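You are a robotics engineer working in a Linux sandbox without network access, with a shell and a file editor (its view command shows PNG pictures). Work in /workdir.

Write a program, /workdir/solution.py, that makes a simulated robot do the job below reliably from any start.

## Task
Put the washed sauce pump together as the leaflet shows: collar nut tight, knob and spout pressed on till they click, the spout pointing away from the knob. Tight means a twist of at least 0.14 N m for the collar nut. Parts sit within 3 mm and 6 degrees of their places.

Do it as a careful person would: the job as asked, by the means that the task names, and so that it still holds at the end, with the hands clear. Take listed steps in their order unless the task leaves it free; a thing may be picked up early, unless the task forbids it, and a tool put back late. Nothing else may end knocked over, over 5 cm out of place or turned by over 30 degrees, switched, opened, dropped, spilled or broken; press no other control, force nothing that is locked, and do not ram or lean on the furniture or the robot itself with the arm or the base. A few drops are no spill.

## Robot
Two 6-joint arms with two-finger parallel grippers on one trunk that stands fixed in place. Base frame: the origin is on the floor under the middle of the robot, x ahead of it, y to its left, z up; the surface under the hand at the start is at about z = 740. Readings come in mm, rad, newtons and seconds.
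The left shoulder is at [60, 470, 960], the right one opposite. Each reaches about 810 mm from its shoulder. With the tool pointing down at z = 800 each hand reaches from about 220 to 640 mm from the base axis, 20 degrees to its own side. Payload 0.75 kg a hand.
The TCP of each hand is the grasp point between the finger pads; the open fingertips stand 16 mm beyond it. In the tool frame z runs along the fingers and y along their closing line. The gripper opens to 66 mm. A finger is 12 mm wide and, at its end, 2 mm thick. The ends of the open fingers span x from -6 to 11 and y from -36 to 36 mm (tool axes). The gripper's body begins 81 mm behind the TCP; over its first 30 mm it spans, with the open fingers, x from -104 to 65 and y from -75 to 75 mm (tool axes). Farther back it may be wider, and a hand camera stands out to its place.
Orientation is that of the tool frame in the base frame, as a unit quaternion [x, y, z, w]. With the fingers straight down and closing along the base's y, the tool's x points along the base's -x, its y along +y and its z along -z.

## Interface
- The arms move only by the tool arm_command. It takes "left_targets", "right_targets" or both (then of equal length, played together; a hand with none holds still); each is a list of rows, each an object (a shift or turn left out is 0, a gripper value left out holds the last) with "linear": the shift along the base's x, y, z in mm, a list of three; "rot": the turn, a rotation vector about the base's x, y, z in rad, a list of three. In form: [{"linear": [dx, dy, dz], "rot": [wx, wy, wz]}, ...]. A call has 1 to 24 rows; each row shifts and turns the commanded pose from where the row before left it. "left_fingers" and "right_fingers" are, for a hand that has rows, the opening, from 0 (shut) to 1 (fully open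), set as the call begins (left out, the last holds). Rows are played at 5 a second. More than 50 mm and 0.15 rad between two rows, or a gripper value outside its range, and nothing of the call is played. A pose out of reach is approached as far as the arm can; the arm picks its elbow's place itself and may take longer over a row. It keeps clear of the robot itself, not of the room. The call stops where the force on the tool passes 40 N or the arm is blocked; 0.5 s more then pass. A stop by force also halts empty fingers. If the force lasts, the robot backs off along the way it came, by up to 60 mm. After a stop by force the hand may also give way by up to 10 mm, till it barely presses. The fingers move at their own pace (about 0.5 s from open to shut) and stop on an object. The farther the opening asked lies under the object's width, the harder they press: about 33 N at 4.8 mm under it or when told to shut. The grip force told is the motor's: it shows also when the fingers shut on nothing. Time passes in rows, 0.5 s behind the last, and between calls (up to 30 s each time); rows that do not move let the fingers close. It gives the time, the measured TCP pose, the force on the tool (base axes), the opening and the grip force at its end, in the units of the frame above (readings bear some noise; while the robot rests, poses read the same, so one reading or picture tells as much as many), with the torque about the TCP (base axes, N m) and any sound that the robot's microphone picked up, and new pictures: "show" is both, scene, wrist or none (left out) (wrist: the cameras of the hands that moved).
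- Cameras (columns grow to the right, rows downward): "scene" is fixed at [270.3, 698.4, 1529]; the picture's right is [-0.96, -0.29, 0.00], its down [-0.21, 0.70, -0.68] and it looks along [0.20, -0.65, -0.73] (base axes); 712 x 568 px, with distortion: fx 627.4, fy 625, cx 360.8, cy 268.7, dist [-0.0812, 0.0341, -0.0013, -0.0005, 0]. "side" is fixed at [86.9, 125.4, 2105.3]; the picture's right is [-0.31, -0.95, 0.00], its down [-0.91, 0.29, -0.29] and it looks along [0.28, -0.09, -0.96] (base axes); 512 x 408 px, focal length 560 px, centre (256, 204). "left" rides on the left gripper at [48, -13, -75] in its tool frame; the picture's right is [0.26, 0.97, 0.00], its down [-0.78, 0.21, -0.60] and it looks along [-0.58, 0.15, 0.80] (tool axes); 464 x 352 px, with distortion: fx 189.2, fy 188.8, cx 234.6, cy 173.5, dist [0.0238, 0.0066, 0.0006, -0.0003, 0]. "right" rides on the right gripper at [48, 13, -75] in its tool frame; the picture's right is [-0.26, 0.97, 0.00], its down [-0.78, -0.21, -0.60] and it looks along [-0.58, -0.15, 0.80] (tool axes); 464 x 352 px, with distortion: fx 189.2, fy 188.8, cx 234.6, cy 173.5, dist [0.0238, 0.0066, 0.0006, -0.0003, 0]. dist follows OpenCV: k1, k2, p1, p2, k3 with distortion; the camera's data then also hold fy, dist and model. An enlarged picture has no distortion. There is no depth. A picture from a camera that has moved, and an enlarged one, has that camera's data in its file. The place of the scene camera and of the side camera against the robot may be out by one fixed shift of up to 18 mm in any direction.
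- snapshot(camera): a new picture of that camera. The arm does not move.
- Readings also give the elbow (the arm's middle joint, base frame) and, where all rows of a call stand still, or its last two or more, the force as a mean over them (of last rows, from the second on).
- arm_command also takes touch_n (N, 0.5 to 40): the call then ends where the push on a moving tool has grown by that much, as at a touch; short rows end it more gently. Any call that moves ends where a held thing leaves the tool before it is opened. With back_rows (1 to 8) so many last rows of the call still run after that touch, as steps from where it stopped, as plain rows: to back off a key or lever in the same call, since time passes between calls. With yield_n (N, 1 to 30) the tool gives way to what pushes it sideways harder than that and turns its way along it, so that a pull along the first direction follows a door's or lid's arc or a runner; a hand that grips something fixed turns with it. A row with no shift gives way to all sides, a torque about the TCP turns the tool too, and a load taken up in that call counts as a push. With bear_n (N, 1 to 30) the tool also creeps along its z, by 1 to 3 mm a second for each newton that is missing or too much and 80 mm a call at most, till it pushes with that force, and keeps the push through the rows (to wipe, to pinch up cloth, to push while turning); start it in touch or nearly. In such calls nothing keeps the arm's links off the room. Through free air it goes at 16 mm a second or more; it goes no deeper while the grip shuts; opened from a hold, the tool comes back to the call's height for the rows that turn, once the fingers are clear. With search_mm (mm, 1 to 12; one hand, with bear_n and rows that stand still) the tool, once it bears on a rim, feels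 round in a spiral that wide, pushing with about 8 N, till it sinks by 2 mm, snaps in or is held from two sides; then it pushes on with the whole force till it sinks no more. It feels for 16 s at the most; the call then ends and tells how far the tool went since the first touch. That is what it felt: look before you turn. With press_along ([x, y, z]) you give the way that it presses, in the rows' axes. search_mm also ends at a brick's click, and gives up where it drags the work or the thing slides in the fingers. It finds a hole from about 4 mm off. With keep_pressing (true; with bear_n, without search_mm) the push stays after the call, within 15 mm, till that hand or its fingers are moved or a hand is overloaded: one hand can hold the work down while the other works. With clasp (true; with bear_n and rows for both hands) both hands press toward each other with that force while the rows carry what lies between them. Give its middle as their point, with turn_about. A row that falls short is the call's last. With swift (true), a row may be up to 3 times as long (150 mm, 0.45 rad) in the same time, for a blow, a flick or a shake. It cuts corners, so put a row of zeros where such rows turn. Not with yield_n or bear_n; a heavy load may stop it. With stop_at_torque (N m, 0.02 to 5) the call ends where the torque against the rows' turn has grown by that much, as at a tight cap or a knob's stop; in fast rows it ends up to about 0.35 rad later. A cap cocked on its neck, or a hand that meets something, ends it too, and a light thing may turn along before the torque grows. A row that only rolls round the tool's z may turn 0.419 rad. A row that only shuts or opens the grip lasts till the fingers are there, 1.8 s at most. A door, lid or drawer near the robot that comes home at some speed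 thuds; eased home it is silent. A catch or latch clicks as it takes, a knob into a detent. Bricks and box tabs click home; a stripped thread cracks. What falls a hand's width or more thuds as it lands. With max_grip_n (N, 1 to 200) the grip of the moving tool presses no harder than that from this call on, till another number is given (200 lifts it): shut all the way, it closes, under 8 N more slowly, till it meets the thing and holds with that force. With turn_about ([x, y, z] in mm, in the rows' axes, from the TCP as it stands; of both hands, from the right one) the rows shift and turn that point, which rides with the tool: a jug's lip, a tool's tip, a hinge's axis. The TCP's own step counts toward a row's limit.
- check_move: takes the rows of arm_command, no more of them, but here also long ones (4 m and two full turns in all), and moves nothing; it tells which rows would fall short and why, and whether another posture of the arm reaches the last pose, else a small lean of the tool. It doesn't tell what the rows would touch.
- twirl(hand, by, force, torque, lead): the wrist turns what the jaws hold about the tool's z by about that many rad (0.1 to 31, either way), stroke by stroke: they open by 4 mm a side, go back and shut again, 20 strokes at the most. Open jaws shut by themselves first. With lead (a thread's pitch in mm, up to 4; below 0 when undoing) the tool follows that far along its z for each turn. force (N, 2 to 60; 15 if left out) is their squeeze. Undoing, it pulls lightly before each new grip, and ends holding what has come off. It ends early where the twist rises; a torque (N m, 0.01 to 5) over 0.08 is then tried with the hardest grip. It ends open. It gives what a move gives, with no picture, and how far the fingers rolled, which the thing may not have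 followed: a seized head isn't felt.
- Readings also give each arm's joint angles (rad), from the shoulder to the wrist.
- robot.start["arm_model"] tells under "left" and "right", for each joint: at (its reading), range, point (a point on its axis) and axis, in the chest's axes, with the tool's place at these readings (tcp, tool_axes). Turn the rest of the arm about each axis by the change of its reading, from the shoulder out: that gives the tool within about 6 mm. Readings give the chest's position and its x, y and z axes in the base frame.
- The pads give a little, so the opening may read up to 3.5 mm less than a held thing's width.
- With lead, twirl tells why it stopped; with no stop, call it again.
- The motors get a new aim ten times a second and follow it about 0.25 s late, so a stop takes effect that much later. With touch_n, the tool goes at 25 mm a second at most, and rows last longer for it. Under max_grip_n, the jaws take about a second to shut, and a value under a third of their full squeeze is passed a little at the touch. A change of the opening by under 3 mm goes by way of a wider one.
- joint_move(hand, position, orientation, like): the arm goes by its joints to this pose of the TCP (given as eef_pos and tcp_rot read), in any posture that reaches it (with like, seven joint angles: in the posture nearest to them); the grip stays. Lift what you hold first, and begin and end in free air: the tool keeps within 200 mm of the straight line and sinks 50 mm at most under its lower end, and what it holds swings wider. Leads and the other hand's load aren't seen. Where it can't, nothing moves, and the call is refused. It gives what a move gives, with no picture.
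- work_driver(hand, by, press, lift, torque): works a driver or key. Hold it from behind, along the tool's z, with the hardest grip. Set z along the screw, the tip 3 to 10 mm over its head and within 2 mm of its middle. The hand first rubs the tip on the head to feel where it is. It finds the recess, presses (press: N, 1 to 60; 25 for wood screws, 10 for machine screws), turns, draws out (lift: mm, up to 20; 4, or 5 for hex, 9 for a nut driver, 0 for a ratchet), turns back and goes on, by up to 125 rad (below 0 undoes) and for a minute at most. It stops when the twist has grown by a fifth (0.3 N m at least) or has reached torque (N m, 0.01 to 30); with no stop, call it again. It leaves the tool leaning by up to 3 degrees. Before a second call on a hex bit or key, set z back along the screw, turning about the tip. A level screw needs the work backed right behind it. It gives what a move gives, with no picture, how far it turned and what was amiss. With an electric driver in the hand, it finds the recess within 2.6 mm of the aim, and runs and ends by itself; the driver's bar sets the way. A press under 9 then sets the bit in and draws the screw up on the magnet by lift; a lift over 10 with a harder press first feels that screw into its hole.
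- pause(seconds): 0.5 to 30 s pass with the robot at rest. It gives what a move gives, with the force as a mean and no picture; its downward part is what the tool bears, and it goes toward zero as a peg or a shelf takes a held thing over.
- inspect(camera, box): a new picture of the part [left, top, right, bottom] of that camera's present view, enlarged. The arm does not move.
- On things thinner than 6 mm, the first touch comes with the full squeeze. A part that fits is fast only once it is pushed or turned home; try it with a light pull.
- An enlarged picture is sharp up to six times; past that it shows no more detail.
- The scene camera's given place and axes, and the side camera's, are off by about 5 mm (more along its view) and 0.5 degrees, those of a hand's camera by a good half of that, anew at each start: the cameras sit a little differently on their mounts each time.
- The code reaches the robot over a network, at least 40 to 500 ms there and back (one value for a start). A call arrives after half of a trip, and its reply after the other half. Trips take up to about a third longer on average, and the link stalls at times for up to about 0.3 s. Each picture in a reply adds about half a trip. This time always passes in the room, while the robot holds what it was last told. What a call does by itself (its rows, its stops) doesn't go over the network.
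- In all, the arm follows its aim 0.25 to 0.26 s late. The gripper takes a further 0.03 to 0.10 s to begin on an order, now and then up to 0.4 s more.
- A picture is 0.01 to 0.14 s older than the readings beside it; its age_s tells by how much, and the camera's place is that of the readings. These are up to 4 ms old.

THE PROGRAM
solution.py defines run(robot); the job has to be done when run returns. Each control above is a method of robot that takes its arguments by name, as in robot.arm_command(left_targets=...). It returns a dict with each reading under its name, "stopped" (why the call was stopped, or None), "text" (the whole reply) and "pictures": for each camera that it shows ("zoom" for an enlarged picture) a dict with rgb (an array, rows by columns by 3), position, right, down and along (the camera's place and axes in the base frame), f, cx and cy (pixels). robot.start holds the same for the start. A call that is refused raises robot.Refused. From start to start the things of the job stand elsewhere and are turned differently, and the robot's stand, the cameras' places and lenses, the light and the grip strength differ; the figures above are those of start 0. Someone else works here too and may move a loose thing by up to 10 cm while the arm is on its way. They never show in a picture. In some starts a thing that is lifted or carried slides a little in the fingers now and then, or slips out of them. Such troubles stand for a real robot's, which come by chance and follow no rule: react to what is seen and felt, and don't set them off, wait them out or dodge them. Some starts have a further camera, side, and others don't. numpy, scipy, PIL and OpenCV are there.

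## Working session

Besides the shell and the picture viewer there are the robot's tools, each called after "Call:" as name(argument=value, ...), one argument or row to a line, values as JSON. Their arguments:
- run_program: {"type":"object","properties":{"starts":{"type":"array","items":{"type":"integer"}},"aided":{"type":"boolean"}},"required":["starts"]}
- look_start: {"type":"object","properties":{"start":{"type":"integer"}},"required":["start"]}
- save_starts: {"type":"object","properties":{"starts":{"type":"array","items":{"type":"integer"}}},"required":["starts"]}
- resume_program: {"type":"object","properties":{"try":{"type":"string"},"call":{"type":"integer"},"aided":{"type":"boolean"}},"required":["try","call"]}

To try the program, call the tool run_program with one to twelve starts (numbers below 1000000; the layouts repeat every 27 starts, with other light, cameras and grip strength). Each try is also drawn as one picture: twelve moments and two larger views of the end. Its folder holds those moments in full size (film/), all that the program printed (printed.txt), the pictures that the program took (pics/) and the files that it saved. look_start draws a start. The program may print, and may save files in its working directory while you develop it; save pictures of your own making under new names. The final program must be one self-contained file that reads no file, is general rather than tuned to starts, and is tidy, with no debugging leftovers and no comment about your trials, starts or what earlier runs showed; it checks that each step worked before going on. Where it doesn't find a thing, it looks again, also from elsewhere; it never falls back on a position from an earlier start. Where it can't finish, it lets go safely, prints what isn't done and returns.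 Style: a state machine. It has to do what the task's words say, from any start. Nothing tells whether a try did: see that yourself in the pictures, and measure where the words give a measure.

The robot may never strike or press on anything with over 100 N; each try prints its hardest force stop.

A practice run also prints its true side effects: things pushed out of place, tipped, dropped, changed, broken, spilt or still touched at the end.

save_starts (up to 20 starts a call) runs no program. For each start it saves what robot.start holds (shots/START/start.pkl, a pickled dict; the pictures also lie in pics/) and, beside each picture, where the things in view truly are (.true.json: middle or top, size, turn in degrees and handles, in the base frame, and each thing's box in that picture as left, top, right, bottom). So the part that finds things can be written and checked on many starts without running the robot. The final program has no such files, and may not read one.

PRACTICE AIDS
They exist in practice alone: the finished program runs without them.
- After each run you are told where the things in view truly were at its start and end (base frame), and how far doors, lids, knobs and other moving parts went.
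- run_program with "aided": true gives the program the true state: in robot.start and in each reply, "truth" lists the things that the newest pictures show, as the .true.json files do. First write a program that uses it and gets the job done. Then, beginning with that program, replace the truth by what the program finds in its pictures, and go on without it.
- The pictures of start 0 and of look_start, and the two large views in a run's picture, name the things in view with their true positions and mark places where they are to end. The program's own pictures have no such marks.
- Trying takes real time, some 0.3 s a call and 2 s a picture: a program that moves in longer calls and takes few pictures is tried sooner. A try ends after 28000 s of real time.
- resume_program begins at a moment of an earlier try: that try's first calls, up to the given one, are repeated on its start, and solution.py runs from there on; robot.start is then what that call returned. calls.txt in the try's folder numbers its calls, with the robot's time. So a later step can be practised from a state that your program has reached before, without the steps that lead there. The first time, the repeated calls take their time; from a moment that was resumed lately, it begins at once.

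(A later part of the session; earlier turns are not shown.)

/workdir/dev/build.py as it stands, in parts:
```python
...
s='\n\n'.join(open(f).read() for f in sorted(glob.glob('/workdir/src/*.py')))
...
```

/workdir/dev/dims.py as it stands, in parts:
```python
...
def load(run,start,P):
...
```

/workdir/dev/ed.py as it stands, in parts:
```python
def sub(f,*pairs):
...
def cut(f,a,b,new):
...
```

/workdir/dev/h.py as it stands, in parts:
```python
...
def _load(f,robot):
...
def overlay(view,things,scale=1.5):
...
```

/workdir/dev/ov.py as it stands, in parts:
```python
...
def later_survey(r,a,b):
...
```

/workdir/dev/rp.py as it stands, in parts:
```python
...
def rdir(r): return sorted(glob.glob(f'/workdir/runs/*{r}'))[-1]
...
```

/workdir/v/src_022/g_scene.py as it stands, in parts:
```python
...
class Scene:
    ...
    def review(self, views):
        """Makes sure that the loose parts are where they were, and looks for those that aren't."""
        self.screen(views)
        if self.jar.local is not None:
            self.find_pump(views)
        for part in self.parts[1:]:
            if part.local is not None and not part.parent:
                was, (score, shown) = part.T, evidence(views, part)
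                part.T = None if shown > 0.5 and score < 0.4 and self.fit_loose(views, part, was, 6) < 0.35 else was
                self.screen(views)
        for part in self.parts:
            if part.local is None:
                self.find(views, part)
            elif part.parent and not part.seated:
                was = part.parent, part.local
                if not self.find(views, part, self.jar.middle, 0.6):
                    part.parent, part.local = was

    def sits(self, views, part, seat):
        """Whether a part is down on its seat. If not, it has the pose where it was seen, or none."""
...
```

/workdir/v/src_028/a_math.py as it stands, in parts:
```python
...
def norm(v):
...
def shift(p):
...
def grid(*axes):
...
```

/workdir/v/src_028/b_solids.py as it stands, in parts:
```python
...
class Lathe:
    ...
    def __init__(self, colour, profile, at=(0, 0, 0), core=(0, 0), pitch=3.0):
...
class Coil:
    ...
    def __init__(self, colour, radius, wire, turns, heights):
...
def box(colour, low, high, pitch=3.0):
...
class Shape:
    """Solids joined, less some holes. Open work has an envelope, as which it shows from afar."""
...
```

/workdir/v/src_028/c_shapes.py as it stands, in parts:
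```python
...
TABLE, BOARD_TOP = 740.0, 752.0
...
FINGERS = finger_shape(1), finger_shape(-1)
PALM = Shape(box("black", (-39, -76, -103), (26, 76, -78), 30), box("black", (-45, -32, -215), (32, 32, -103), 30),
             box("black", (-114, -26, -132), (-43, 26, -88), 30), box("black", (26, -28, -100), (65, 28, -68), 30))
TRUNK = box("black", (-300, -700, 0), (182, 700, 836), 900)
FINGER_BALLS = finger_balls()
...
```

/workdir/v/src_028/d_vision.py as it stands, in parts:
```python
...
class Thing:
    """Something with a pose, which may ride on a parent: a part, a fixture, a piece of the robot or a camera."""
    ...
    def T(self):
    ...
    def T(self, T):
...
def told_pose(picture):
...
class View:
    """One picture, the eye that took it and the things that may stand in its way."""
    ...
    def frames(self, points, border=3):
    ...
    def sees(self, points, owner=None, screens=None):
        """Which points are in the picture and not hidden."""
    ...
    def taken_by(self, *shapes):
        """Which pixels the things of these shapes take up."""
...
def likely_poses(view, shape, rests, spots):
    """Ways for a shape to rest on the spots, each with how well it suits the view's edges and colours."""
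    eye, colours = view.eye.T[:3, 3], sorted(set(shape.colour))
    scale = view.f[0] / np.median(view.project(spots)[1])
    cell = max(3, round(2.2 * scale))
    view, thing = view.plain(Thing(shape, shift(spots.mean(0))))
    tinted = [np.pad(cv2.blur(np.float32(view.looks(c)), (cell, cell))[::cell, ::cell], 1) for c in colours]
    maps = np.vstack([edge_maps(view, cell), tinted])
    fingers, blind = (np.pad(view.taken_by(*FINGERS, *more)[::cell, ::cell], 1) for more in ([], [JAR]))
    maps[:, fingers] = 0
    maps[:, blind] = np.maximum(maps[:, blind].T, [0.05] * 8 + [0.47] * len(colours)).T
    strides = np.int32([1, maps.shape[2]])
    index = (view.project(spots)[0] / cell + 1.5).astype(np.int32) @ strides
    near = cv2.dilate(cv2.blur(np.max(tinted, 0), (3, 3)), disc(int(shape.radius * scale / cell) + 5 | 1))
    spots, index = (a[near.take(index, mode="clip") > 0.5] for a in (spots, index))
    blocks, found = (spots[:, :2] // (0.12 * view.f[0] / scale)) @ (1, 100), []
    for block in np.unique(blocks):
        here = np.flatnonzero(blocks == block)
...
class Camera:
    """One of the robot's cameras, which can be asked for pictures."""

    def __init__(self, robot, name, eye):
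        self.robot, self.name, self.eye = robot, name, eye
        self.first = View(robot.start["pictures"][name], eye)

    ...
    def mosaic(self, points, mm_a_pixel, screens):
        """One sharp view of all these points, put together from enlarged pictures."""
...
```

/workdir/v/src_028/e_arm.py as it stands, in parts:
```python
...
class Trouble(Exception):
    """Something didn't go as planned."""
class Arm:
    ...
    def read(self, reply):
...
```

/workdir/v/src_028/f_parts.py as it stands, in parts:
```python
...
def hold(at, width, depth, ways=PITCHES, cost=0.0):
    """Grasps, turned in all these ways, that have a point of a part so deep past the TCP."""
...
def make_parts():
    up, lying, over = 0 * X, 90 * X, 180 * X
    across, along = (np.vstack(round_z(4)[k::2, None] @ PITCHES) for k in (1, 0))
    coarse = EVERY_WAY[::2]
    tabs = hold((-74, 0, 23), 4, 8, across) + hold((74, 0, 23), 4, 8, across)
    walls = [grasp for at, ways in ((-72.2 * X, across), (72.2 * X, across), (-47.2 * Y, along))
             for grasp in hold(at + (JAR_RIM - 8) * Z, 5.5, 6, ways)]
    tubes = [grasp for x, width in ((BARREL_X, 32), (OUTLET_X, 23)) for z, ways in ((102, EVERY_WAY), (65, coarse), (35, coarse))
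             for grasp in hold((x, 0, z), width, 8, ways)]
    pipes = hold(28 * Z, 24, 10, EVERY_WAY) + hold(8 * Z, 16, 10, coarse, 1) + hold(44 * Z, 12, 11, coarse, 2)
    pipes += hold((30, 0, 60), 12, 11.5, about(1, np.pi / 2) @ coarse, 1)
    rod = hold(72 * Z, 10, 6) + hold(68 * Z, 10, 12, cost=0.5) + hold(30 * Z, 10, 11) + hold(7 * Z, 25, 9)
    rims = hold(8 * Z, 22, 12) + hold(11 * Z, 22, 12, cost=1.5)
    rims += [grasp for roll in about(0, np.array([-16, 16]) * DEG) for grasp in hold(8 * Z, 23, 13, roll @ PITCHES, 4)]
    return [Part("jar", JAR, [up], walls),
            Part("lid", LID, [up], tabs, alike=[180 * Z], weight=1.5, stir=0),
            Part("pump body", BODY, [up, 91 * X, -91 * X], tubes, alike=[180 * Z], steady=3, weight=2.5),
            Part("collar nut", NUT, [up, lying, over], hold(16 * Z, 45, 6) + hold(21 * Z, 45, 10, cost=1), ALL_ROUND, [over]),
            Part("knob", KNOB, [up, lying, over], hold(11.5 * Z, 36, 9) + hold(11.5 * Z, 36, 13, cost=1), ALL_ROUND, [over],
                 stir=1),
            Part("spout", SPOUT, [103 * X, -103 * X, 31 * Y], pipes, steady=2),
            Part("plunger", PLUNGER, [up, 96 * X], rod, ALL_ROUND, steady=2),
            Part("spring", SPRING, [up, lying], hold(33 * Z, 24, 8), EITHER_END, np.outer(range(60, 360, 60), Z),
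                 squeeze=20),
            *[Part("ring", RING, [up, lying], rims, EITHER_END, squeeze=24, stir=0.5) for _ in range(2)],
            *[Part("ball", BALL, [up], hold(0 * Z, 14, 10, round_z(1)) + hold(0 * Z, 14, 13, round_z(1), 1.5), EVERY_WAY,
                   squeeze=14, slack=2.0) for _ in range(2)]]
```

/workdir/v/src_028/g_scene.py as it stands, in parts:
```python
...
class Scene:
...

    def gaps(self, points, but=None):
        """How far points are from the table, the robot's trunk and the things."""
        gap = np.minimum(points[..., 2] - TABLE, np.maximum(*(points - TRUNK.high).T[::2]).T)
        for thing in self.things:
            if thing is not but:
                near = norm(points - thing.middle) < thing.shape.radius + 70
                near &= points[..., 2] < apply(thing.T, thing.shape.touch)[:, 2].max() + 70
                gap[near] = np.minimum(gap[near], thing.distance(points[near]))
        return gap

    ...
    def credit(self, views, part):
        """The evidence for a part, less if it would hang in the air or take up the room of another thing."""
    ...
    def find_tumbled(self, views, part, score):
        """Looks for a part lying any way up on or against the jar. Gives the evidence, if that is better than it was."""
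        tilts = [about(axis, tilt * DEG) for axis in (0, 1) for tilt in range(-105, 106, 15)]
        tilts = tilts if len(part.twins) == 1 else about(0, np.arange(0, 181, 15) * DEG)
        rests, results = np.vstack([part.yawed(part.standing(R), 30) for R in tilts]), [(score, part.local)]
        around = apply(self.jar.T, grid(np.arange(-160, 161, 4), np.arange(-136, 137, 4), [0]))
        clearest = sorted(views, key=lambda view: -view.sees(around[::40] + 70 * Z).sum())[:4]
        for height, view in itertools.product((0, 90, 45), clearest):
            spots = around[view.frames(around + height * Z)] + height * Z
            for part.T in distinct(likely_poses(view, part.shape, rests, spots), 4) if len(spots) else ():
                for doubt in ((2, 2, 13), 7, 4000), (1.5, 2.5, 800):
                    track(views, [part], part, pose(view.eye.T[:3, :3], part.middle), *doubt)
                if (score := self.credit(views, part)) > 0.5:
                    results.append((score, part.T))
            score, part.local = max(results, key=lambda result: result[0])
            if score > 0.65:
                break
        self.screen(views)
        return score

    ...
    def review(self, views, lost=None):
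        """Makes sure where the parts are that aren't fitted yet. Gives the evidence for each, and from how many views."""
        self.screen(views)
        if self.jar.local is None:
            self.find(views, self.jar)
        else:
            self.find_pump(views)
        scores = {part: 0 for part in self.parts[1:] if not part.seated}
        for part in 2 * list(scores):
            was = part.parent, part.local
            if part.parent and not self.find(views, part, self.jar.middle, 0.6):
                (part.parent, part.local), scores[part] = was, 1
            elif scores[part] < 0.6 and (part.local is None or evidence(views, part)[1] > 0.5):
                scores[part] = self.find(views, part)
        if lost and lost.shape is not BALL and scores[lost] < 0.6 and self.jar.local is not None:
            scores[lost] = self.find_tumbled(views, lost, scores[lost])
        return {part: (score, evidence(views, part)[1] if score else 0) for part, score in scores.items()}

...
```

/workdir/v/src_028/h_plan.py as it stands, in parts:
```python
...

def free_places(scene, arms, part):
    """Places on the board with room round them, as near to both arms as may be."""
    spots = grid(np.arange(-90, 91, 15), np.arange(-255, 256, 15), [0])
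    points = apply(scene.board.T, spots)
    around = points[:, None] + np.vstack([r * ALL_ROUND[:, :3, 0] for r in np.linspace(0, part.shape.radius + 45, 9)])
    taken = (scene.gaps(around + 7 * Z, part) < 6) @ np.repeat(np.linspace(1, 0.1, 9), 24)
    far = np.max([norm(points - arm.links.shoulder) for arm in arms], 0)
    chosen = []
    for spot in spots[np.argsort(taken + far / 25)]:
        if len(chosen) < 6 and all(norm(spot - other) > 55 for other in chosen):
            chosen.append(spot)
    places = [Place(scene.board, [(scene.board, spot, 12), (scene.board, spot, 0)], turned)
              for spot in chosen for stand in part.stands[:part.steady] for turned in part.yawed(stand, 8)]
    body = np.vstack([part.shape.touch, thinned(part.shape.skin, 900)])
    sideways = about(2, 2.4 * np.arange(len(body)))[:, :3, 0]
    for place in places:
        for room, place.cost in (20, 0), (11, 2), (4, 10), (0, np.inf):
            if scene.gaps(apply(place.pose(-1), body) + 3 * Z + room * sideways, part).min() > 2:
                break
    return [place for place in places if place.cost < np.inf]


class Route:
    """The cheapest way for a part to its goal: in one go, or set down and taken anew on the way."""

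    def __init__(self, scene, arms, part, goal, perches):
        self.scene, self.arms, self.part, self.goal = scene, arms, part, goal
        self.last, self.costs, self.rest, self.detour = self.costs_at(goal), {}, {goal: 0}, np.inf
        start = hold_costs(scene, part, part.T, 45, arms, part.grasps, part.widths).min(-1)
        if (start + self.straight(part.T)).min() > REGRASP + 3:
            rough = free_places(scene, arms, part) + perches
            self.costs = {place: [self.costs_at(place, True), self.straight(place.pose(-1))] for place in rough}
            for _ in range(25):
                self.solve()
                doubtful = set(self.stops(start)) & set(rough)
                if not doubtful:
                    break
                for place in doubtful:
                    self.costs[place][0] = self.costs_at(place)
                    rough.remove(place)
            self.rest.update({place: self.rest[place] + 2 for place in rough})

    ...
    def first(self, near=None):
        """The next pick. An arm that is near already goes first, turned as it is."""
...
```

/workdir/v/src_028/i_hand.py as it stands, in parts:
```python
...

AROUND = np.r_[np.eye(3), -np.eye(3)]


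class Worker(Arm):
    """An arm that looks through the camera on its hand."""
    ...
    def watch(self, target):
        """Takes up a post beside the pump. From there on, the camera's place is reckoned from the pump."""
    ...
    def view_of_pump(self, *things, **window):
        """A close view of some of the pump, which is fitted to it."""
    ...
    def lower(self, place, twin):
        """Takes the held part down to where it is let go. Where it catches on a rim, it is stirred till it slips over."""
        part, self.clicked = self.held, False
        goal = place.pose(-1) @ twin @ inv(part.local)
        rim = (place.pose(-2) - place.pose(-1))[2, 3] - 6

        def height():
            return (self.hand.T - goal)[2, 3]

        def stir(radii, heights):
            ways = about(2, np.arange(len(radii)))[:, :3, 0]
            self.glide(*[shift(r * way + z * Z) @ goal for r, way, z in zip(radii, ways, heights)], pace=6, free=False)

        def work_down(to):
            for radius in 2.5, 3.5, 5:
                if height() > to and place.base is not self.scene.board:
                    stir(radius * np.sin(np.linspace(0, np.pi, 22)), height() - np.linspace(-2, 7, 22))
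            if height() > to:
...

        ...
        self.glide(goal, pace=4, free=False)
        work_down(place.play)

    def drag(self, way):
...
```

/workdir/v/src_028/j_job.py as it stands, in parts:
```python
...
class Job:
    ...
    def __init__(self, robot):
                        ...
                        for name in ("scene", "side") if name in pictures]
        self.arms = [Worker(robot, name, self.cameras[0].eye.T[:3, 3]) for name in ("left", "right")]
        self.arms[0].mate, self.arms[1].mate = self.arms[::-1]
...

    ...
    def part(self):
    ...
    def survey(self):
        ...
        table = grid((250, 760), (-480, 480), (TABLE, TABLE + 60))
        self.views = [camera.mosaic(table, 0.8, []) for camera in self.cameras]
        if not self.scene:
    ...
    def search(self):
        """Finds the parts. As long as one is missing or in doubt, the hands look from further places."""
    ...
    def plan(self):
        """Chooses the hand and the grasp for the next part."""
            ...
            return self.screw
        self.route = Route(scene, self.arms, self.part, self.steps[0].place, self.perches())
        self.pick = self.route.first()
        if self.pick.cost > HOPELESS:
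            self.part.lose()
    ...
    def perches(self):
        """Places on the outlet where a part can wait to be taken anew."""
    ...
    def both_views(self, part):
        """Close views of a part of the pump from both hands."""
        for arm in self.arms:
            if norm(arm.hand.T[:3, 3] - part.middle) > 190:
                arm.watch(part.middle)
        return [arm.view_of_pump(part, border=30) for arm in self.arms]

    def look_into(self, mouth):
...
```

```bash
cd /workdir; for d in runs/02[2-8]*; do [ -f $d/log.txt ] && awk -v d=$(basename $d) '$2=="TAKE"{lid=($3=="lid")} lid&&$2=="grip"&&$3<5{g=$3" "$4} $2=="CARRY"&&$3=="lid"{c=1;h=$4;next} c&&($2=="track"&&$3=="lid"||$2=="TROUBLE"){print d,h,g,substr($0,1,75);c=0}' $d/log.txt; done | sed 's/  */ /g;s/_start/:/;s/track lid//' | awk '{printf "%s\n",$0}' | cut -c1-90
```

```text
022:27 left 3.00 31.60 230  0.87 [ 0.9 0.3 -6.7][ 0.8 -0.2 0.3]
022:28 left 3.00 26.30 73  0.75 [ 0.5 0.1 -0.5][0.6 1.1 1.3]
022:30 left 3.10 24.40 67  0.90 [-0.7 0.7 0.6][ 0.7 -0.1 -0.1]
022:30 right 3.10 23.60 86  0.87 [ 0. -0.2 -0.2][-0.2 -0.1 -0.1]
022:34 left 2.90 33.20 119  0.82 [ 0.3 0.1 -0.5][0.2 0.1 0.6]
022:41 left 2.90 32.90 130  0.80 [-0.3 0.5 0.4][0.1 0.5 0.1]
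022:41 right 2.90 33.00 149  0.89 [ 0.2 -0.4 -0.4][-0.4 0.2 -0.5]
022:41 right 2.90 33.00 172  0.83 [-0.3 0.2 0.3][ 0.3 -0.4 0.4]
022:41 right 2.90 33.00 201  0.81 [-0.2 -0.1 0.1][-0.3 -0.4 0. ]
022:41 right 2.90 32.90 216  0.88 [ 0.3 0.1 -0.4][ 0.1 -0.2 0.7]
022:43 left 3.00 26.00 94  0.76 [-0. 0. -0.1][ 0.1 -0.2 -0.5]
022:45 left 3.00 23.70 104  0.88 [-0.2 -0. -0.1][ 0. -0. -0.4]
022:45 left 3.00 23.70 126  0.84 [-0.1 -0.1 0.1][-0.2 0.1 -0.3]
022:45 left 3.00 23.70 149  0.83 [-0.3 0.2 0.1][ 0. 0.2 -0.3]
022:45 left 3.00 24.30 166  0.90 [-0.4 0.1 -0.3][ 0.1 0. -0. ]
022:46 left 2.90 33.20 132  0.82 [0.9 0.1 0.3][-0.2 -3.8 -0.5]
022:46 right 2.90 33.40 152  0.78 [-0.6 -0.5 0.4][-0.3 0.2 -0.1]
023:31 left 3.10 32.80 139  0.83 [ 0.2 -0. -0.6][ 0. 0. -0.4]
023:33 left 3.00 28.60 130  0.85 [-0.4 -0.1 0.4][-1.6 0.2 -0.4]
023:33 left 3.00 28.00 147  0.85 [-0.2 0.1 -0.2][ 0.1 -0.1 -0.1]
023:35 left 3.00 33.20 231  0.87 [ 0.1 -0.1 -0.2][-0.1 0.3 0.2]
023:35 right 3.00 33.20 249  0.87 [-0.3 -0. -0.2][-0.1 -0. 0.4]
023:36 left 3.10 32.90 72  0.75 [ 0.3 -0. -0.2][0.1 0.1 0.6]
023:37 left 3.10 19.90 246  0.92 [-0.5 -0.1 0.1][-0.1 0.1 -0.1]
023:38 left 2.90 33.50 98  0.85 [ 0.1 -0.1 -0.2][0.1 0.5 0.2]
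023:38 left 2.90 32.50 115  0.81 [-0.4 -0.1 -0.5][ 0.3 -0. -0.4]
023:39 left 3.10 29.30 199  0.86 [-0.4 0.3 -0.2][0.3 0. 0.5]
023:40 left 3.00 29.60 85  0.87 [0.1 0. 0.1][-0.3 0.5 -0.4]
023:40 left 3.00 29.90 103  0.78 [-0.3 -0.2 -0.5][ 0.3 0. -0.2]
025:42 right 3.10 27.00 153 TROUBLE the held thing left the tool
025:44 left 2.90 32.90 84  0.83 [-0.8 0.3 0.3][-0.2 0.9 -0.1]
025:44 left 2.90 32.80 100  0.79 [ 0.3 -0.1 -0.4][-0. -0.1 0.1]
025:59 left 3.10 26.50 138  0.82 [ 0.1 0.2 -0. ][-0.7 -0.3 0.2]
025:59 left 3.10 26.30 154  0.72 [-0.4 0.3 0.1][ 0.7 -0.1 0.5]
025:66 left 3.10 24.00 114 TROUBLE the held thing left the tool
025:68 left 2.90 32.90 173  0.83 [0.1 0.4 0.1][ 0.3 -0.3 0.2]
025:68 right 2.90 32.70 207 TROUBLE the right arm was stopped in row 9 (right hand): the h
025:70 left 2.90 27.50 71  0.83 [-0.1 -0. -0.2][-0.1 0.2 -0.3]
026:29 left 3.10 24.00 98  0.76 [ 0.2 -0.1 -0.4][-0.4 -0.2 -0.9]
026:42 right 3.10 27.00 147 TROUBLE the held thing left the tool
026:42 right 3.10 27.00 178  0.90 [-0.5 -0.3 -0.3][-0.6 0.1 0.1]
026:55 left 3.10 19.70 93  0.80 [ 0.4 -0.4 -0.9][-0.4 0.2 -0.2]
026:57 left 2.90 33.10 81  0.82 [-0.5 0.5 0.4][ 0.2 0.1 -0.3]
026:57 right 2.90 32.80 101  0.82 [-1. -0.2 -5.3][-0.3 0.7 -0. ]
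026:60 left 3.10 31.40 119  0.85 [ 0.2 0. -0.4][-0.9 -0.4 -0. ]
026:60 left 3.10 31.20 135  0.80 [-0.2 0.2 -0.1][0.7 0.1 0.6]
026:64 left 3.10 25.50 115  0.78 [ 0.4 0.3 -0.6][ 0.1 -0. 0.1]
026:66 left 3.10 24.30 110 TROUBLE the held thing left the tool
026:68 left 2.90 32.90 160  0.86 [ 0.4 1.2 -4. ][-0.3 1.6 0.1]
026:68 right 2.90 32.60 196  0.85 [ 0.3 -0.1 -0.4][-0. 0.3 -0.2]
028:47 left 2.80 33.00 109  0.81 [ 0.9 0.3 -0.4][-0.2 -1. -0.2]
028:47 left 2.80 32.90 127  0.87 [ 0.3 -0.5 -0.7][ 0.5 -0.6 0. ]
028:47 left 2.80 33.10 143  0.87 [-0.2 0.1 -4.6][ 0.2 -0.2 -0.3]
028:48 left 3.00 33.20 131 TROUBLE the left arm was stopped in row 9 (left hand): the held
028:48 left 3.00 32.40 161  0.74 [ 0.3 0.1 -0.2][-0.1 0. 0.1]
028:49 left 3.10 26.40 79  0.92 [ 0.1 -0.1 -0.2][-0.5 0.1 -0.1]
028:49 left 3.10 25.80 94  0.87 [-0.2 0. -0.4][ 0.3 -0.2 -0.2]
028:51 right 3.00 21.80 253  0.70 [-0.3 0.5 0.2][0.5 0.4 0.2]
028:52 left 2.90 33.80 75  0.88 [-0.5 -0. 0.2][-0.3 0.5 -0.3]
028:52 left 2.90 32.90 90  0.80 [-0.1 0.1 -0.2][-0.1 0.2 -0. ]
028:53 left 3.10 25.60 567  0.86 [-0.2 0.3 -0.1][ 0.2 -0.4 -0. ]
028:53 left 3.10 26.20 583  0.84 [ 1.1 -0.1 -1.2][ 1.5 -0.9 0.3]
028:53 left 3.10 26.10 600 TROUBLE the left arm was stopped in row 9 (left hand): the held
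028:64 left 3.10 26.20 151  0.82 [ 0.1 -0.2 -0.2][-0.3 0.1 0. ]
028:64 left 3.10 26.50 166  0.83 [-0.2 0. -0.1][ 0.2 -0.1 -0. ]
028:95 left 3.00 31.70 135  0.83 [-0.1 0.7 0.6][1.1 1.4 0.1]
028:95 right 3.00 32.20 154  0.90 [-0.1 -0.4 0. ][-0.3 0.1 0.1]
```

```bash
cd /workdir; cat > /tmp/t.py <<'E'
import glob,re,os,numpy as np,collections
N=collections.Counter()
for f in sorted(glob.glob('/workdir/runs/0[12]*/log.txt')):
    if int(f.split('/')[-2][:3])<19: continue
    st=None
    for l in open(f):
        w=l.split()
        if len(w)<3: continue
        if w[1].isupper() and w[1] not in('RELAY','TRUE'): 
            st=w[1];part=w[2]
            if st=='CARRY': N[part]+=1
        if st in('CARRY','TAKE','PUT') and w[1]=='track' and w[2]==part:
            v=[float(x) for x in re.findall(r'-?\d+\.\d*',l[l.index('['):])]
            if v[2]<-3.2 and st!='TAKE': print(f.split('/')[-2],st,re.sub(' +',' ',l.strip()))
print(N)
E
python3 /tmp/t.py; sed -n 15,26p src/c_shapes.py
```

```text
019_start14 CARRY 86 track lid 0.82 [ 2. 0.6 -4.4][0.7 0.9 0.6]
020_start18 CARRY 116 track lid 0.76 [-0.5 0.2 -6.3][ 0.4 0.3 -0.3]
020_start18 CARRY 252 track plunger 0.78 [-0.1 -1.2 -8. ][-1.3 -0.1 -0.3]
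020_start7 CARRY 237 track plunger 0.70 [-1. 2.5 -9.5][ 2.4 0.7 -0.4]
022_start27 CARRY 230 track lid 0.87 [ 0.9 0.3 -6.7][ 0.8 -0.2 0.3]
022_start28 CARRY 145 track ball 0.84 [ 0.4 0.3 -3.7][-0.9 2.4 -0.8]
022_start34 CARRY 42 track pump body 0.84 [-2.3 -1.2 -5.1][-0.8 0.8 1.2]
022_start43 CARRY 48 track pump body 0.86 [-3.1 -1. -4.8][-0.3 1.8 0. ]
022_start45 CARRY 28 track pump body 0.56 [15.5 -4.5 -3.5][ -3.2 -10.6 -2.2]
023_start31 CARRY 274 track plunger 0.59 [ 2.1 -2.6 -5. ][-2.6 -2.4 -0.3]
023_start35 CARRY 159 track pump body 0.65 [ 8.9 -9. -4. ][-4.8 -6.2 -0.8]
023_start36 CARRY 216 track plunger 0.67 [-0.8 -1.3 -7.7][0.2 1.1 0.3]
023_start37 CARRY 175 track pump body 0.73 [-4.5 0.4 -5.2][-1.3 3.1 0. ]
025_start59 CARRY 741 track spout 0.34 [ 0.1 4.8 -8.8][-23.2 -0.3 0.4]
025_start59 CARRY 754 track spout 0.39 [-2.5 4.6 -7.8][-8.4 -8.3 -2.6]
025_start59 CARRY 754 track spout 0.43 [-1.8 4.7 -6. ][-9.6 -6.3 -1.8]
025_start68 CARRY 115 track pump body 0.80 [-1.2 1.1 -6.8][ 1. 0.7 -1.8]
026_start42 CARRY 108 track pump body 0.85 [-1.4 -0.4 -3.9][-0.1 1.2 -1.4]
026_start57 CARRY 101 track lid 0.82 [-1. -0.2 -5.3][-0.3 0.7 -0. ]
026_start57 CARRY 258 track plunger 0.90 [ 7.2 2.4 -13.9][-0.1 -2.4 -1.4]
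026_start68 CARRY 116 track pump body 0.57 [-1.1 -0.3 -5.6][-0.1 0.6 0.4]
026_start68 CARRY 116 track pump body 0.79 [-3.8 -0.9 -4.4][-0.6 2.6 0.3]
026_start68 CARRY 116 track pump body 0.78 [-4.1 -1. -3.9][-0.7 2.6 -0.8]
026_start68 CARRY 160 track lid 0.86 [ 0.4 1.2 -4. ][-0.3 1.6 0.1]
026_start68 CARRY 377 track collar nut 0.83 [ 0.7 -0.7 -3.3][-2.5 -1.4 1.4]
028_start47 CARRY 143 track lid 0.87 [-0.2 0.1 -4.6][ 0.2 -0.2 -0.3]
Counter({'pump': 89, 'ball': 88, 'lid': 85, 'ring': 74, 'spout': 72, 'spring': 44, 'knob': 41, 'collar': 39, 'plunger': 38})
def finger_sides(z):
    """The inner and the outer face of a finger, from the side of the opening."""
    return 0.1 + 0.1 * (16 - z), min(2.4 + 0.47 * (16 - z), 25)


def finger_shape(side):
    plates = ([(8, 16), (-1.5, 16), (20.5, -40), (9.5, -40)],
              [(5, 15), (-1.5, 16), (-21, -38), (-26, -52), (-17.5, -56), (-11, -38)],
              [(19.5, -40), (9.5, -40)] + arc((19.7, -51.5), 8.3, 50, -70, 5),
              [(-27, -54), (-20, -62), (-19, -78), (18, -78), (18, -58)])
    return Shape(*[Hull("black", [(x, side * y, z) for x, z in plate for y in finger_sides(z)], 2) for plate in plates])
```

```bash
cd /workdir; cat dev/ed.py; grep -n "def hides" -A22 src/b_solids.py | head -70; grep -n "def box" -A4 src/b_solids.py; grep -n "Route\|free_places\|hides\|Worker(" dev/h.py dev/t_plan.py
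```

```text
def sub(f,*pairs):
    f='/workdir/'+(f if '/' in f else f'src/{f}.py');s=open(f).read()
    for a,b in zip(pairs[::2],pairs[1::2]):
        assert a in s,(f,a);s=s.replace(a,b)
    open(f,'w').write(s)
def cut(f,a,b,new):
    "replace from a up to (not including) b; b None: to the end"
    f='/workdir/'+(f if '/' in f else f'src/{f}.py');s=open(f).read();i=s.index(a);j=len(s) if b is None else s.index(b,i+1)
    open(f,'w').write(s[:i]+new+s[j:])
204:    def hides(self, points, eye, margin):
205-        """Which points lie behind the shape, grown by the margin, as seen from the eye."""
206-        hidden = np.zeros(len(points), bool)
207-        length, way = norm(eye - points), unit(eye - points) + 1e-9
208-        for solid in self.solids:
209-            a, b = (solid.low - margin - points) / way, (solid.high + margin - points) / way
210-            enter, leave = np.maximum(np.minimum(a, b).max(1), 0), np.minimum(np.maximum(a, b).min(1), length)
211-            hit = np.flatnonzero((leave > enter) & ~hidden)
212-            if len(hit):
213-                n = int(np.clip((leave - enter)[hit].max() / 1.2, 3, 60))
214-                t = enter[hit, None] + (leave - enter)[hit, None] * (np.arange(n) + 0.5) / n
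215-                ray = points[hit, None] + t[..., None] * way[hit, None]
216-                hidden[hit] = ((self if self.holes else solid).distance(ray) < margin).any(1)
217-        return hidden
218-
219-    def outline(self, eye, most):
220-        """Indices of the edges that show from the eye, and which of them border on what lies behind."""
221-        a, b = self.left @ eye > self.levels[0], self.right @ eye > self.levels[1]
222-        found = np.flatnonzero((a != b) | (a & self.crease))
223-        sight, way = eye - self.edge[found], self.way[found]
224-        reach = np.cumsum(np.sqrt(abs(dot(way, way) - dot(way, unit(sight)) ** 2)) / norm(sight))
225-        found = found[np.unique(np.searchsorted(reach, np.linspace(0, reach[-1], most, endpoint=False)))]
226-        return found, (a != b)[found]
167:def box(colour, low, high, pitch=3.0):
168-    return Hull(colour, list(itertools.product(*zip(low, high))), pitch)
169-
170-
171-class Shape:
dev/h.py:118:@_wrap(Route,'next_place')
dev/t_plan.py:7:            rt=Route(W,J.arms,p,J.steps[0].place,J.perches());k=rt.first();A=k.arm;H=p.T@k.twin@k.grasp
```

```bash
cd /workdir; cat > /tmp/e.py <<'E'
exec(open('/workdir/dev/ed.py').read())
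sub('c_shapes','TRUNK = box(','''LIMBS = box("black", (-45, -55, -110), (90, 55, 335), 90), box("black", (-35, -50, -35), (330, 50, 35), 90), PALM, *FINGERS
TRUNK = box(''')
sub('d_vision','fingers, blind = (np.pad(view.taken_by(*FINGERS, *more)','arms, blind = (np.pad(view.taken_by(*LIMBS, *more)','maps[:, fingers] = 0','maps[:, arms] = 0')
cut('i_hand','    def __init__(self, robot, name, eye):','    def gaps(','''    def __init__(self, robot, name, fixed_view):
        super().__init__(robot, name)
        self.camera, self.scene, self.held, self.held_width = Camera(robot, name, self.eye), None, None, 0
        self.mate, self.post, self.parked, self.knows_fingers = None, None, False, False
        table = grid(np.linspace(290, 710, 10), np.linspace(-420, 380, 16), [BOARD_TOP])
        self.home = max(HOMES, key=lambda q: fixed_view.sees(table, None, self.limbs(q)).mean() + 0.15 * q[1])

    def limbs(self, q):
        """The arm in a posture, as things that can stand in a camera's way."""
        _, upper, fore, *_, tool = self.links.frames(q)
        poses = upper, fore, tool, tool @ shift(25 * Y), tool @ shift(-25 * Y)
        return [Thing(shape, T, margin=12) for shape, T in zip(LIMBS, poses)]

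''')
sub('i_hand','AROUND = np.r_[np.eye(3), -np.eye(3)]\n','''AROUND = np.r_[np.eye(3), -np.eye(3)]
# Postures to wait in: drawn up with the hand hanging, or folded flat.
HOMES = [np.array([way, *bends]) for bends in ((-0.9, 2.25, 0, 1.5, 0), (-1.5, 2.85, 0, 0.4, 0)) for way in (0.5, 0, -0.6, -1.2)]
''','''        work_down(place.play)
''','''        if self.width > 1.3 * self.held_width:
            raise Trouble(f"the {part.name} has caught and pries the fingers open")
        work_down(place.play)
''')
sub('j_job','Worker(robot, name, self.cameras[0].eye.T[:3, 3])','Worker(robot, name, self.cameras[0].first)',
'''        self.views = [camera.mosaic(table, 0.8, []) for''','''        limbs = [limb for arm in self.arms for limb in arm.limbs(arm.q)]
        self.views = [camera.mosaic(table, 0.8, limbs) for''',
'''        self.route = Route(scene, self.arms, self.part, self.steps[0].place, self.perches())
        self.pick = self.route.first()
''','''        for spots in 6, 24:
            self.route = Route(scene, self.arms, self.part, self.steps[0].place, self.perches(), spots)
            self.pick = self.route.first()
            if self.pick.cost < 30:
                break
''','''        """Close views of a part of the pump from both hands."""
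        for arm in self.arms:
            if norm(arm.hand.T[:3, 3] - part.middle) > 190:
                arm.watch(part.middle)
        return [arm.view_of_pump(part, border=30) for arm in self.arms]
''','''        """Close views of a part of the pump from both hands. If the pump looks wrong, the part may have caught higher up."""
        for part.local in part.local, shift(23 * Z) @ part.local:
            with contextlib.suppress(Trouble):
                for arm in self.arms:
                    if norm(arm.hand.T[:3, 3] - part.middle) > 190:
                        arm.watch(part.middle)
                return [arm.view_of_pump(part, border=30) for arm in self.arms]
        raise Trouble("the pump is not where it was")
''')
sub('h_plan','def free_places(scene, arms, part):\n    """Places on the board with room round them, as near to both arms as may be."""',
'def free_places(scene, arms, part, count=6):\n    """Places at so many spots of the board with room round them, as near to both arms as may be."""',
'len(chosen) < 6 and','len(chosen) < count and','def __init__(self, scene, arms, part, goal, perches):','def __init__(self, scene, arms, part, goal, perches, spots):',
'rough = free_places(scene, arms, part) + perches','rough = free_places(scene, arms, part, spots) + perches','for _ in range(25):','for _ in range(4 * spots):')
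sub('f_parts','hold((-74, 0, 23), 4, 8, across) + hold((74, 0, 23), 4, 8, across)','hold((-74, 0, 20.7), 4, 8, across) + hold((74, 0, 20.7), 4, 8, across)')
sub('g_scene','''                (part.parent, part.local), scores[part] = was, 1
''','''                part.parent, part.local = was
                scores[part] = self.credit(views, part) if part is self.lid else 1
''','itertools.product((0, 90, 45), clearest)','itertools.product((0, 100, 50), clearest)')
sub('dev/t_plan.py','J.perches())','J.perches(),6)')
E
python3 /tmp/e.py; cat > dev/t_home.py <<'E'
exec(open('/workdir/dev/ov.py').read())
import re
class R: pass
seen={}
for f in glob.glob('/workdir/shots/*/start.pkl'): seen[int(f.split('/')[-2])]=f
for f in glob.glob('/workdir/runs/*/start.pkl'):
    m=re.search(r'start(\d+)/',f)
    if m: seen.setdefault(int(m.group(1)),f)
table = grid(np.linspace(290, 710, 10), np.linspace(-420, 380, 16), [BOARD_TOP])
for n in sorted(seen):
    r=R();r.start=pickle.load(open(seen[n],'rb'))
    P=r.start['pictures']
    if 'scene' not in P: continue
    v=View(P['scene'],Thing(None,told_pose(P['scene'])));out=[];base=v.frames(table).mean()
    for nm in 'left','right':
        w=Worker(r,nm,v);h=[round(100*(base-v.sees(table,None,w.limbs(q)).mean())) for q in HOMES]
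        if h[0]>0: print(n,v.eye.T[:3,3].round(),nm,w.home[:2],h)
E
python3 dev/t_home.py
```

```text
Traceback (most recent call last):
  File "/workdir/dev/t_home.py", line 16, in <module>
    w=Worker(r,nm,v);h=[round(100*(base-v.sees(table,None,w.limbs(q)).mean())) for q in HOMES]
  File "/workdir/src/i_hand.py", line 16, in __init__
    self.home = max(HOMES, key=lambda q: fixed_view.sees(table, None, self.limbs(q)).mean() + 0.15 * q[1])
                ~~~^^^^^^^^^^^^^^^^^^^^^^^^^^^^^^^^^^^^^^^^^^^^^^^^^^^^^^^^^^^^^^^^^^^^^^^^^^^^^^^^^^^^^^^
  File "/workdir/src/i_hand.py", line 16, in <lambda>
    self.home = max(HOMES, key=lambda q: fixed_view.sees(table, None, self.limbs(q)).mean() + 0.15 * q[1])
                                         ~~~~~~~~~~~~~~~^^^^^^^^^^^^^^^^^^^^^^^^^^^^
  File "/workdir/src/d_vision.py", line 73, in sees
    way, off = unit(points - eye), thing.middle - eye
                                   ^^^^^^^^^^^^
  File "/workdir/src/d_vision.py", line 22, in middle
    return apply(self.T, self.shape.middle)
                         ^^^^^^^^^^^^^^^^^
AttributeError: 'Hull' object has no attribute 'middle'
```

```bash
cd /workdir; cat > /tmp/e.py <<'E'
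exec(open('/workdir/dev/ed.py').read())
cut('c_shapes','LIMBS = ','TRUNK = box(','''LIMBS = (Shape(box("black", (-45, -55, -110), (90, 55, 335), 60)), Shape(box("black", (-35, -50, -35), (330, 50, 35), 60)),
         PALM, *FINGERS)
''')
E
python3 /tmp/e.py; python3 dev/t_home.py; grep -n "def _load" -B12 -A14 dev/h.py
```

```text
0 [ 270.  698. 1529.] left [-0.6 -0.9] [2, 6, 0, 0, 0, 1, 0, 0]
1 [-330.  658. 2234.] left [-1.2 -0.9] [14, 11, 6, 4, 6, 4, 0, 0]
2 [ 241.  726. 1481.] left [-1.2 -0.9] [7, 11, 3, 0, 0, 1, 0, 0]
4 [ 259.  721. 1484.] left [-1.2 -0.9] [3, 7, 1, 0, 0, 1, 0, 0]
6 [ 123. 1064. 1551.] left [-1.2 -0.9] [16, 28, 23, 0, 5, 11, 6, 0]
13 [-529.  842. 1827.] left [-0.6 -1.5] [34, 44, 55, 67, 24, 27, 23, 24]
15 [ 234.  617. 1390.] left [-0.6 -0.9] [14, 19, 0, 0, 1, 1, 0, 0]
16 [ 196.  715. 1435.] left [-1.2 -0.9] [19, 27, 11, 0, 2, 6, 1, 0]
17 [ 230.  784. 1370.] left [-1.2 -0.9] [4, 22, 16, 0, 1, 4, 1, 0]
29 [ 260.  748. 1458.] left [-1.2 -0.9] [4, 11, 2, 0, 0, 3, 0, 0]
31 [ 239. 1098. 1558.] left [-1.2 -0.9] [2, 10, 4, 0, 1, 2, 0, 0]
32 [  -9. -600. 1908.] right [-1.2 -0.9] [10, 9, 3, 0, 4, 3, 1, 0]
33 [ 149.  699. 1453.] left [-1.2 -0.9] [34, 42, 25, 0, 4, 9, 3, 0]
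35 [ 168.  526. 1497.] left [-0.6 -0.9] [12, 6, 0, 0, 1, 0, 0, 0]
37 [ 261.  712. 1408.] left [-1.2 -0.9] [6, 16, 3, 0, 0, 3, 0, 0]
39 [ 277.  650. 1478.] left [-0.6 -0.9] [2, 6, 0, 0, 0, 0, 0, 0]
40 [-284.  453. 1773.] left [-0.6 -0.9] [19, 6, 6, 14, 9, 3, 1, 1]
44 [  54.  874. 1759.] left [-1.2 -0.9] [16, 19, 14, 1, 4, 7, 3, 0]
51 [-348. 1102. 1741.] left [-1.2 -1.5] [57, 71, 81, 84, 31, 33, 32, 28]
53 [  15. 1001. 1571.] left [-1.2 -1.5] [34, 51, 51, 28, 18, 22, 18, 4]
60 [ 159. 1015. 1641.] left [-1.2 -0.9] [13, 16, 8, 0, 3, 4, 2, 0]
68 [ 254. 1024. 1669.] left [-1.2 -0.9] [3, 6, 2, 0, 0, 2, 0, 0]
1031 [ 217.  743. 1429.] left [-1.2 -0.9] [12, 23, 9, 0, 1, 4, 1, 0]
1043 [ 182.  974. 1698.] left [-1.2 -0.9] [7, 9, 5, 0, 1, 3, 1, 0]
27000 [ 168.  558. 1616.] left [-0.6 -0.9] [8, 6, 0, 0, 1, 2, 0, 0]
1-import pickle,time,os,json,re,traceback,types
2-np.set_printoptions(precision=1,suppress=True,linewidth=220)
3-_G=globals()
4-class _Pk(pickle.Pickler):
5-    def persistent_id(self,o):
6-        if isinstance(o,Spy): return 'robot'
7-        if isinstance(o,Shape): return ('F',FINGERS.index(o)) if o in FINGERS else [k for k,v in _G.items() if v is o][0]
8-        if isinstance(o,type) and _G.get(o.__name__) is o and o.__module__==Job.__module__: return o.__name__
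9:def _load(f,robot):
10-    u=type('U',(pickle.Unpickler,),dict(persistent_load=lambda s,k: robot if k=='robot' else FINGERS[k[1]] if isinstance(k,tuple) else _G[k]))(open(f,'rb'));return u.load()
11-def overlay(view,things,scale=1.5):
12-    im=(255*(view.rgb[:,:,::-1]/255)**.65).astype(np.uint8);scale=min(scale,1400/im.shape[1])
13-    im=cv2.warpAffine(im,np.array([[scale,0,0],[0,scale,0.]]),tuple((view.size*scale).astype(int)),flags=cv2.INTER_CUBIC)
14-    for l in outlines([view],things,160):
15-        for p,b in zip(l.pixels()[0],l.border): cv2.circle(im,tuple(int(x) for x in p*scale*16),14,(0,0,255) if b else (255,255,0),-1,cv2.LINE_AA,4)
16-    return im
17-class Spy:
18-    def __init__(s,robot,n=0,out='.',rec=None):
19-        s.r,s.n,s.out,s.rec,s.views,s.job,s.truth,s.t=robot,n,out,rec,[],None,{},0;s.start=robot and robot.start
20-        for d in('ck','rec','dbg'): os.makedirs(f'{out}/{d}',exist_ok=True)
21-        s.log=open(f'{out}/log.txt','w');_G['SPY']=s
22-    def flush(s):
23-        for n,v in s.views:
```

```bash
cd /workdir; sed -i "s/return ('F',FINGERS.index(o)) if o in FINGERS else/return ('F',FINGERS.index(o)) if o in FINGERS else ('L',LIMBS.index(o)) if o in LIMBS[:2] else/; s/FINGERS\[k\[1\]\] if isinstance/(FINGERS if k[0]=='F' else LIMBS)[k[1]] if isinstance/" dev/h.py; cat > /tmp/t.py <<'E'
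exec(open('/workdir/dev/ov.py').read())
r='028_start51'
job,V=later_survey(r,91,110);s=job.scene
limbs=[l for a in job.arms for l in a.limbs(a.home)]
for v in V: v.screens=list(limbs)
for p in s.parts: p.local=p.parent=None
t=time.time()
for k,x in s.review(V).items(): print(k.name,np.round(x,2)*100,k.local is not None and k.middle)
print(time.time()-t)
cv2.imwrite('/workdir/v/a.png',overlay(V[0],limbs+s.things,0.5))
E
python3 /tmp/t.py
```

```text
lid [86. 92.] [508.2  17.4 768. ]
pump body [52. 62.] [ 390.3 -151.   808.1]
collar nut [66. 90.] [304.7 144.9 754.1]
knob [79. 94.] [316.1 -69.8 755.8]
spout [74. 99.] [ 327.  -208.5  764. ]
plunger [71. 92.] [ 624.7 -129.7  786.9]
spring [ 77. 100.] [434.5 107.4 774.3]
ring [ 87. 189.] [ 390.9 -455.   758.5]
ring [70. 71.] [602.7 -67.4 757.7]
ball [ 86. 100.] [ 382.7 -296.4  766. ]
ball [ 86. 100.] [ 382.6 -243.3  766.2]
25.839801788330078
```

View /workdir/v/a.png

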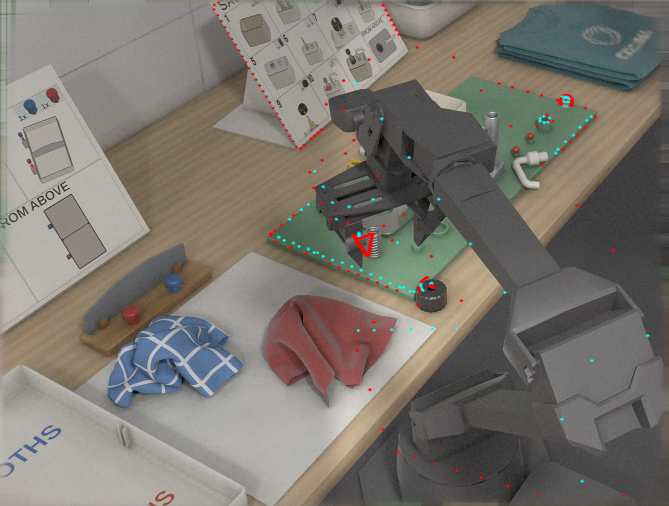

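```bash
cd /workdir; sed -i 's/(-45, -55, -110), (90, 55, 335)/(-35, -38, -110), (85, 38, 330)/; s/(-35, -50, -35), (330, 50, 35)/(-30, -35, -26), (325, 35, 26)/' src/c_shapes.py; cat > /tmp/t.py <<'E'
exec(open('/workdir/dev/ov.py').read())
job=_load(rdir('028_start53')+'/ck/097_plan.pkl',SPY);s=job.scene;p=s.lid
q=make_parts()[1];print(len(p.grasps),len(q.grasps),q.costs[:16].round(2));p.grasps,p.widths,p.costs=q.grasps,q.widths,q.costs
t=time.time();SPY.job=job
print(job.plan(),job.pick.cost,len(job.route.costs),time.time()-t)
E
python3 /tmp/t.py; echo '{"troubles":6,"noside":0.8,"drops":0}' > dev/cfg.json; grep -n noside dev/h.py; python3 dev/build.py h
```

```text
80 80 [1.4 0.  0.1 0.4 0.6 0.9 0.9 0.9 0.6 0.4 0.1 0.4 0.6 0.6 0.9 0.6]
<bound method Job.approach of <__main__.Job object at 0x7f342f7dd7f0>> 17.42387278738611 44 3.749391555786133
178:        if int(sum(S['left_eef_pos'])*10)%100<100*cfg.get('noside',0): S['pictures']={k:v for k,v in S['pictures'].items() if k!='side'}
2596 lines
```

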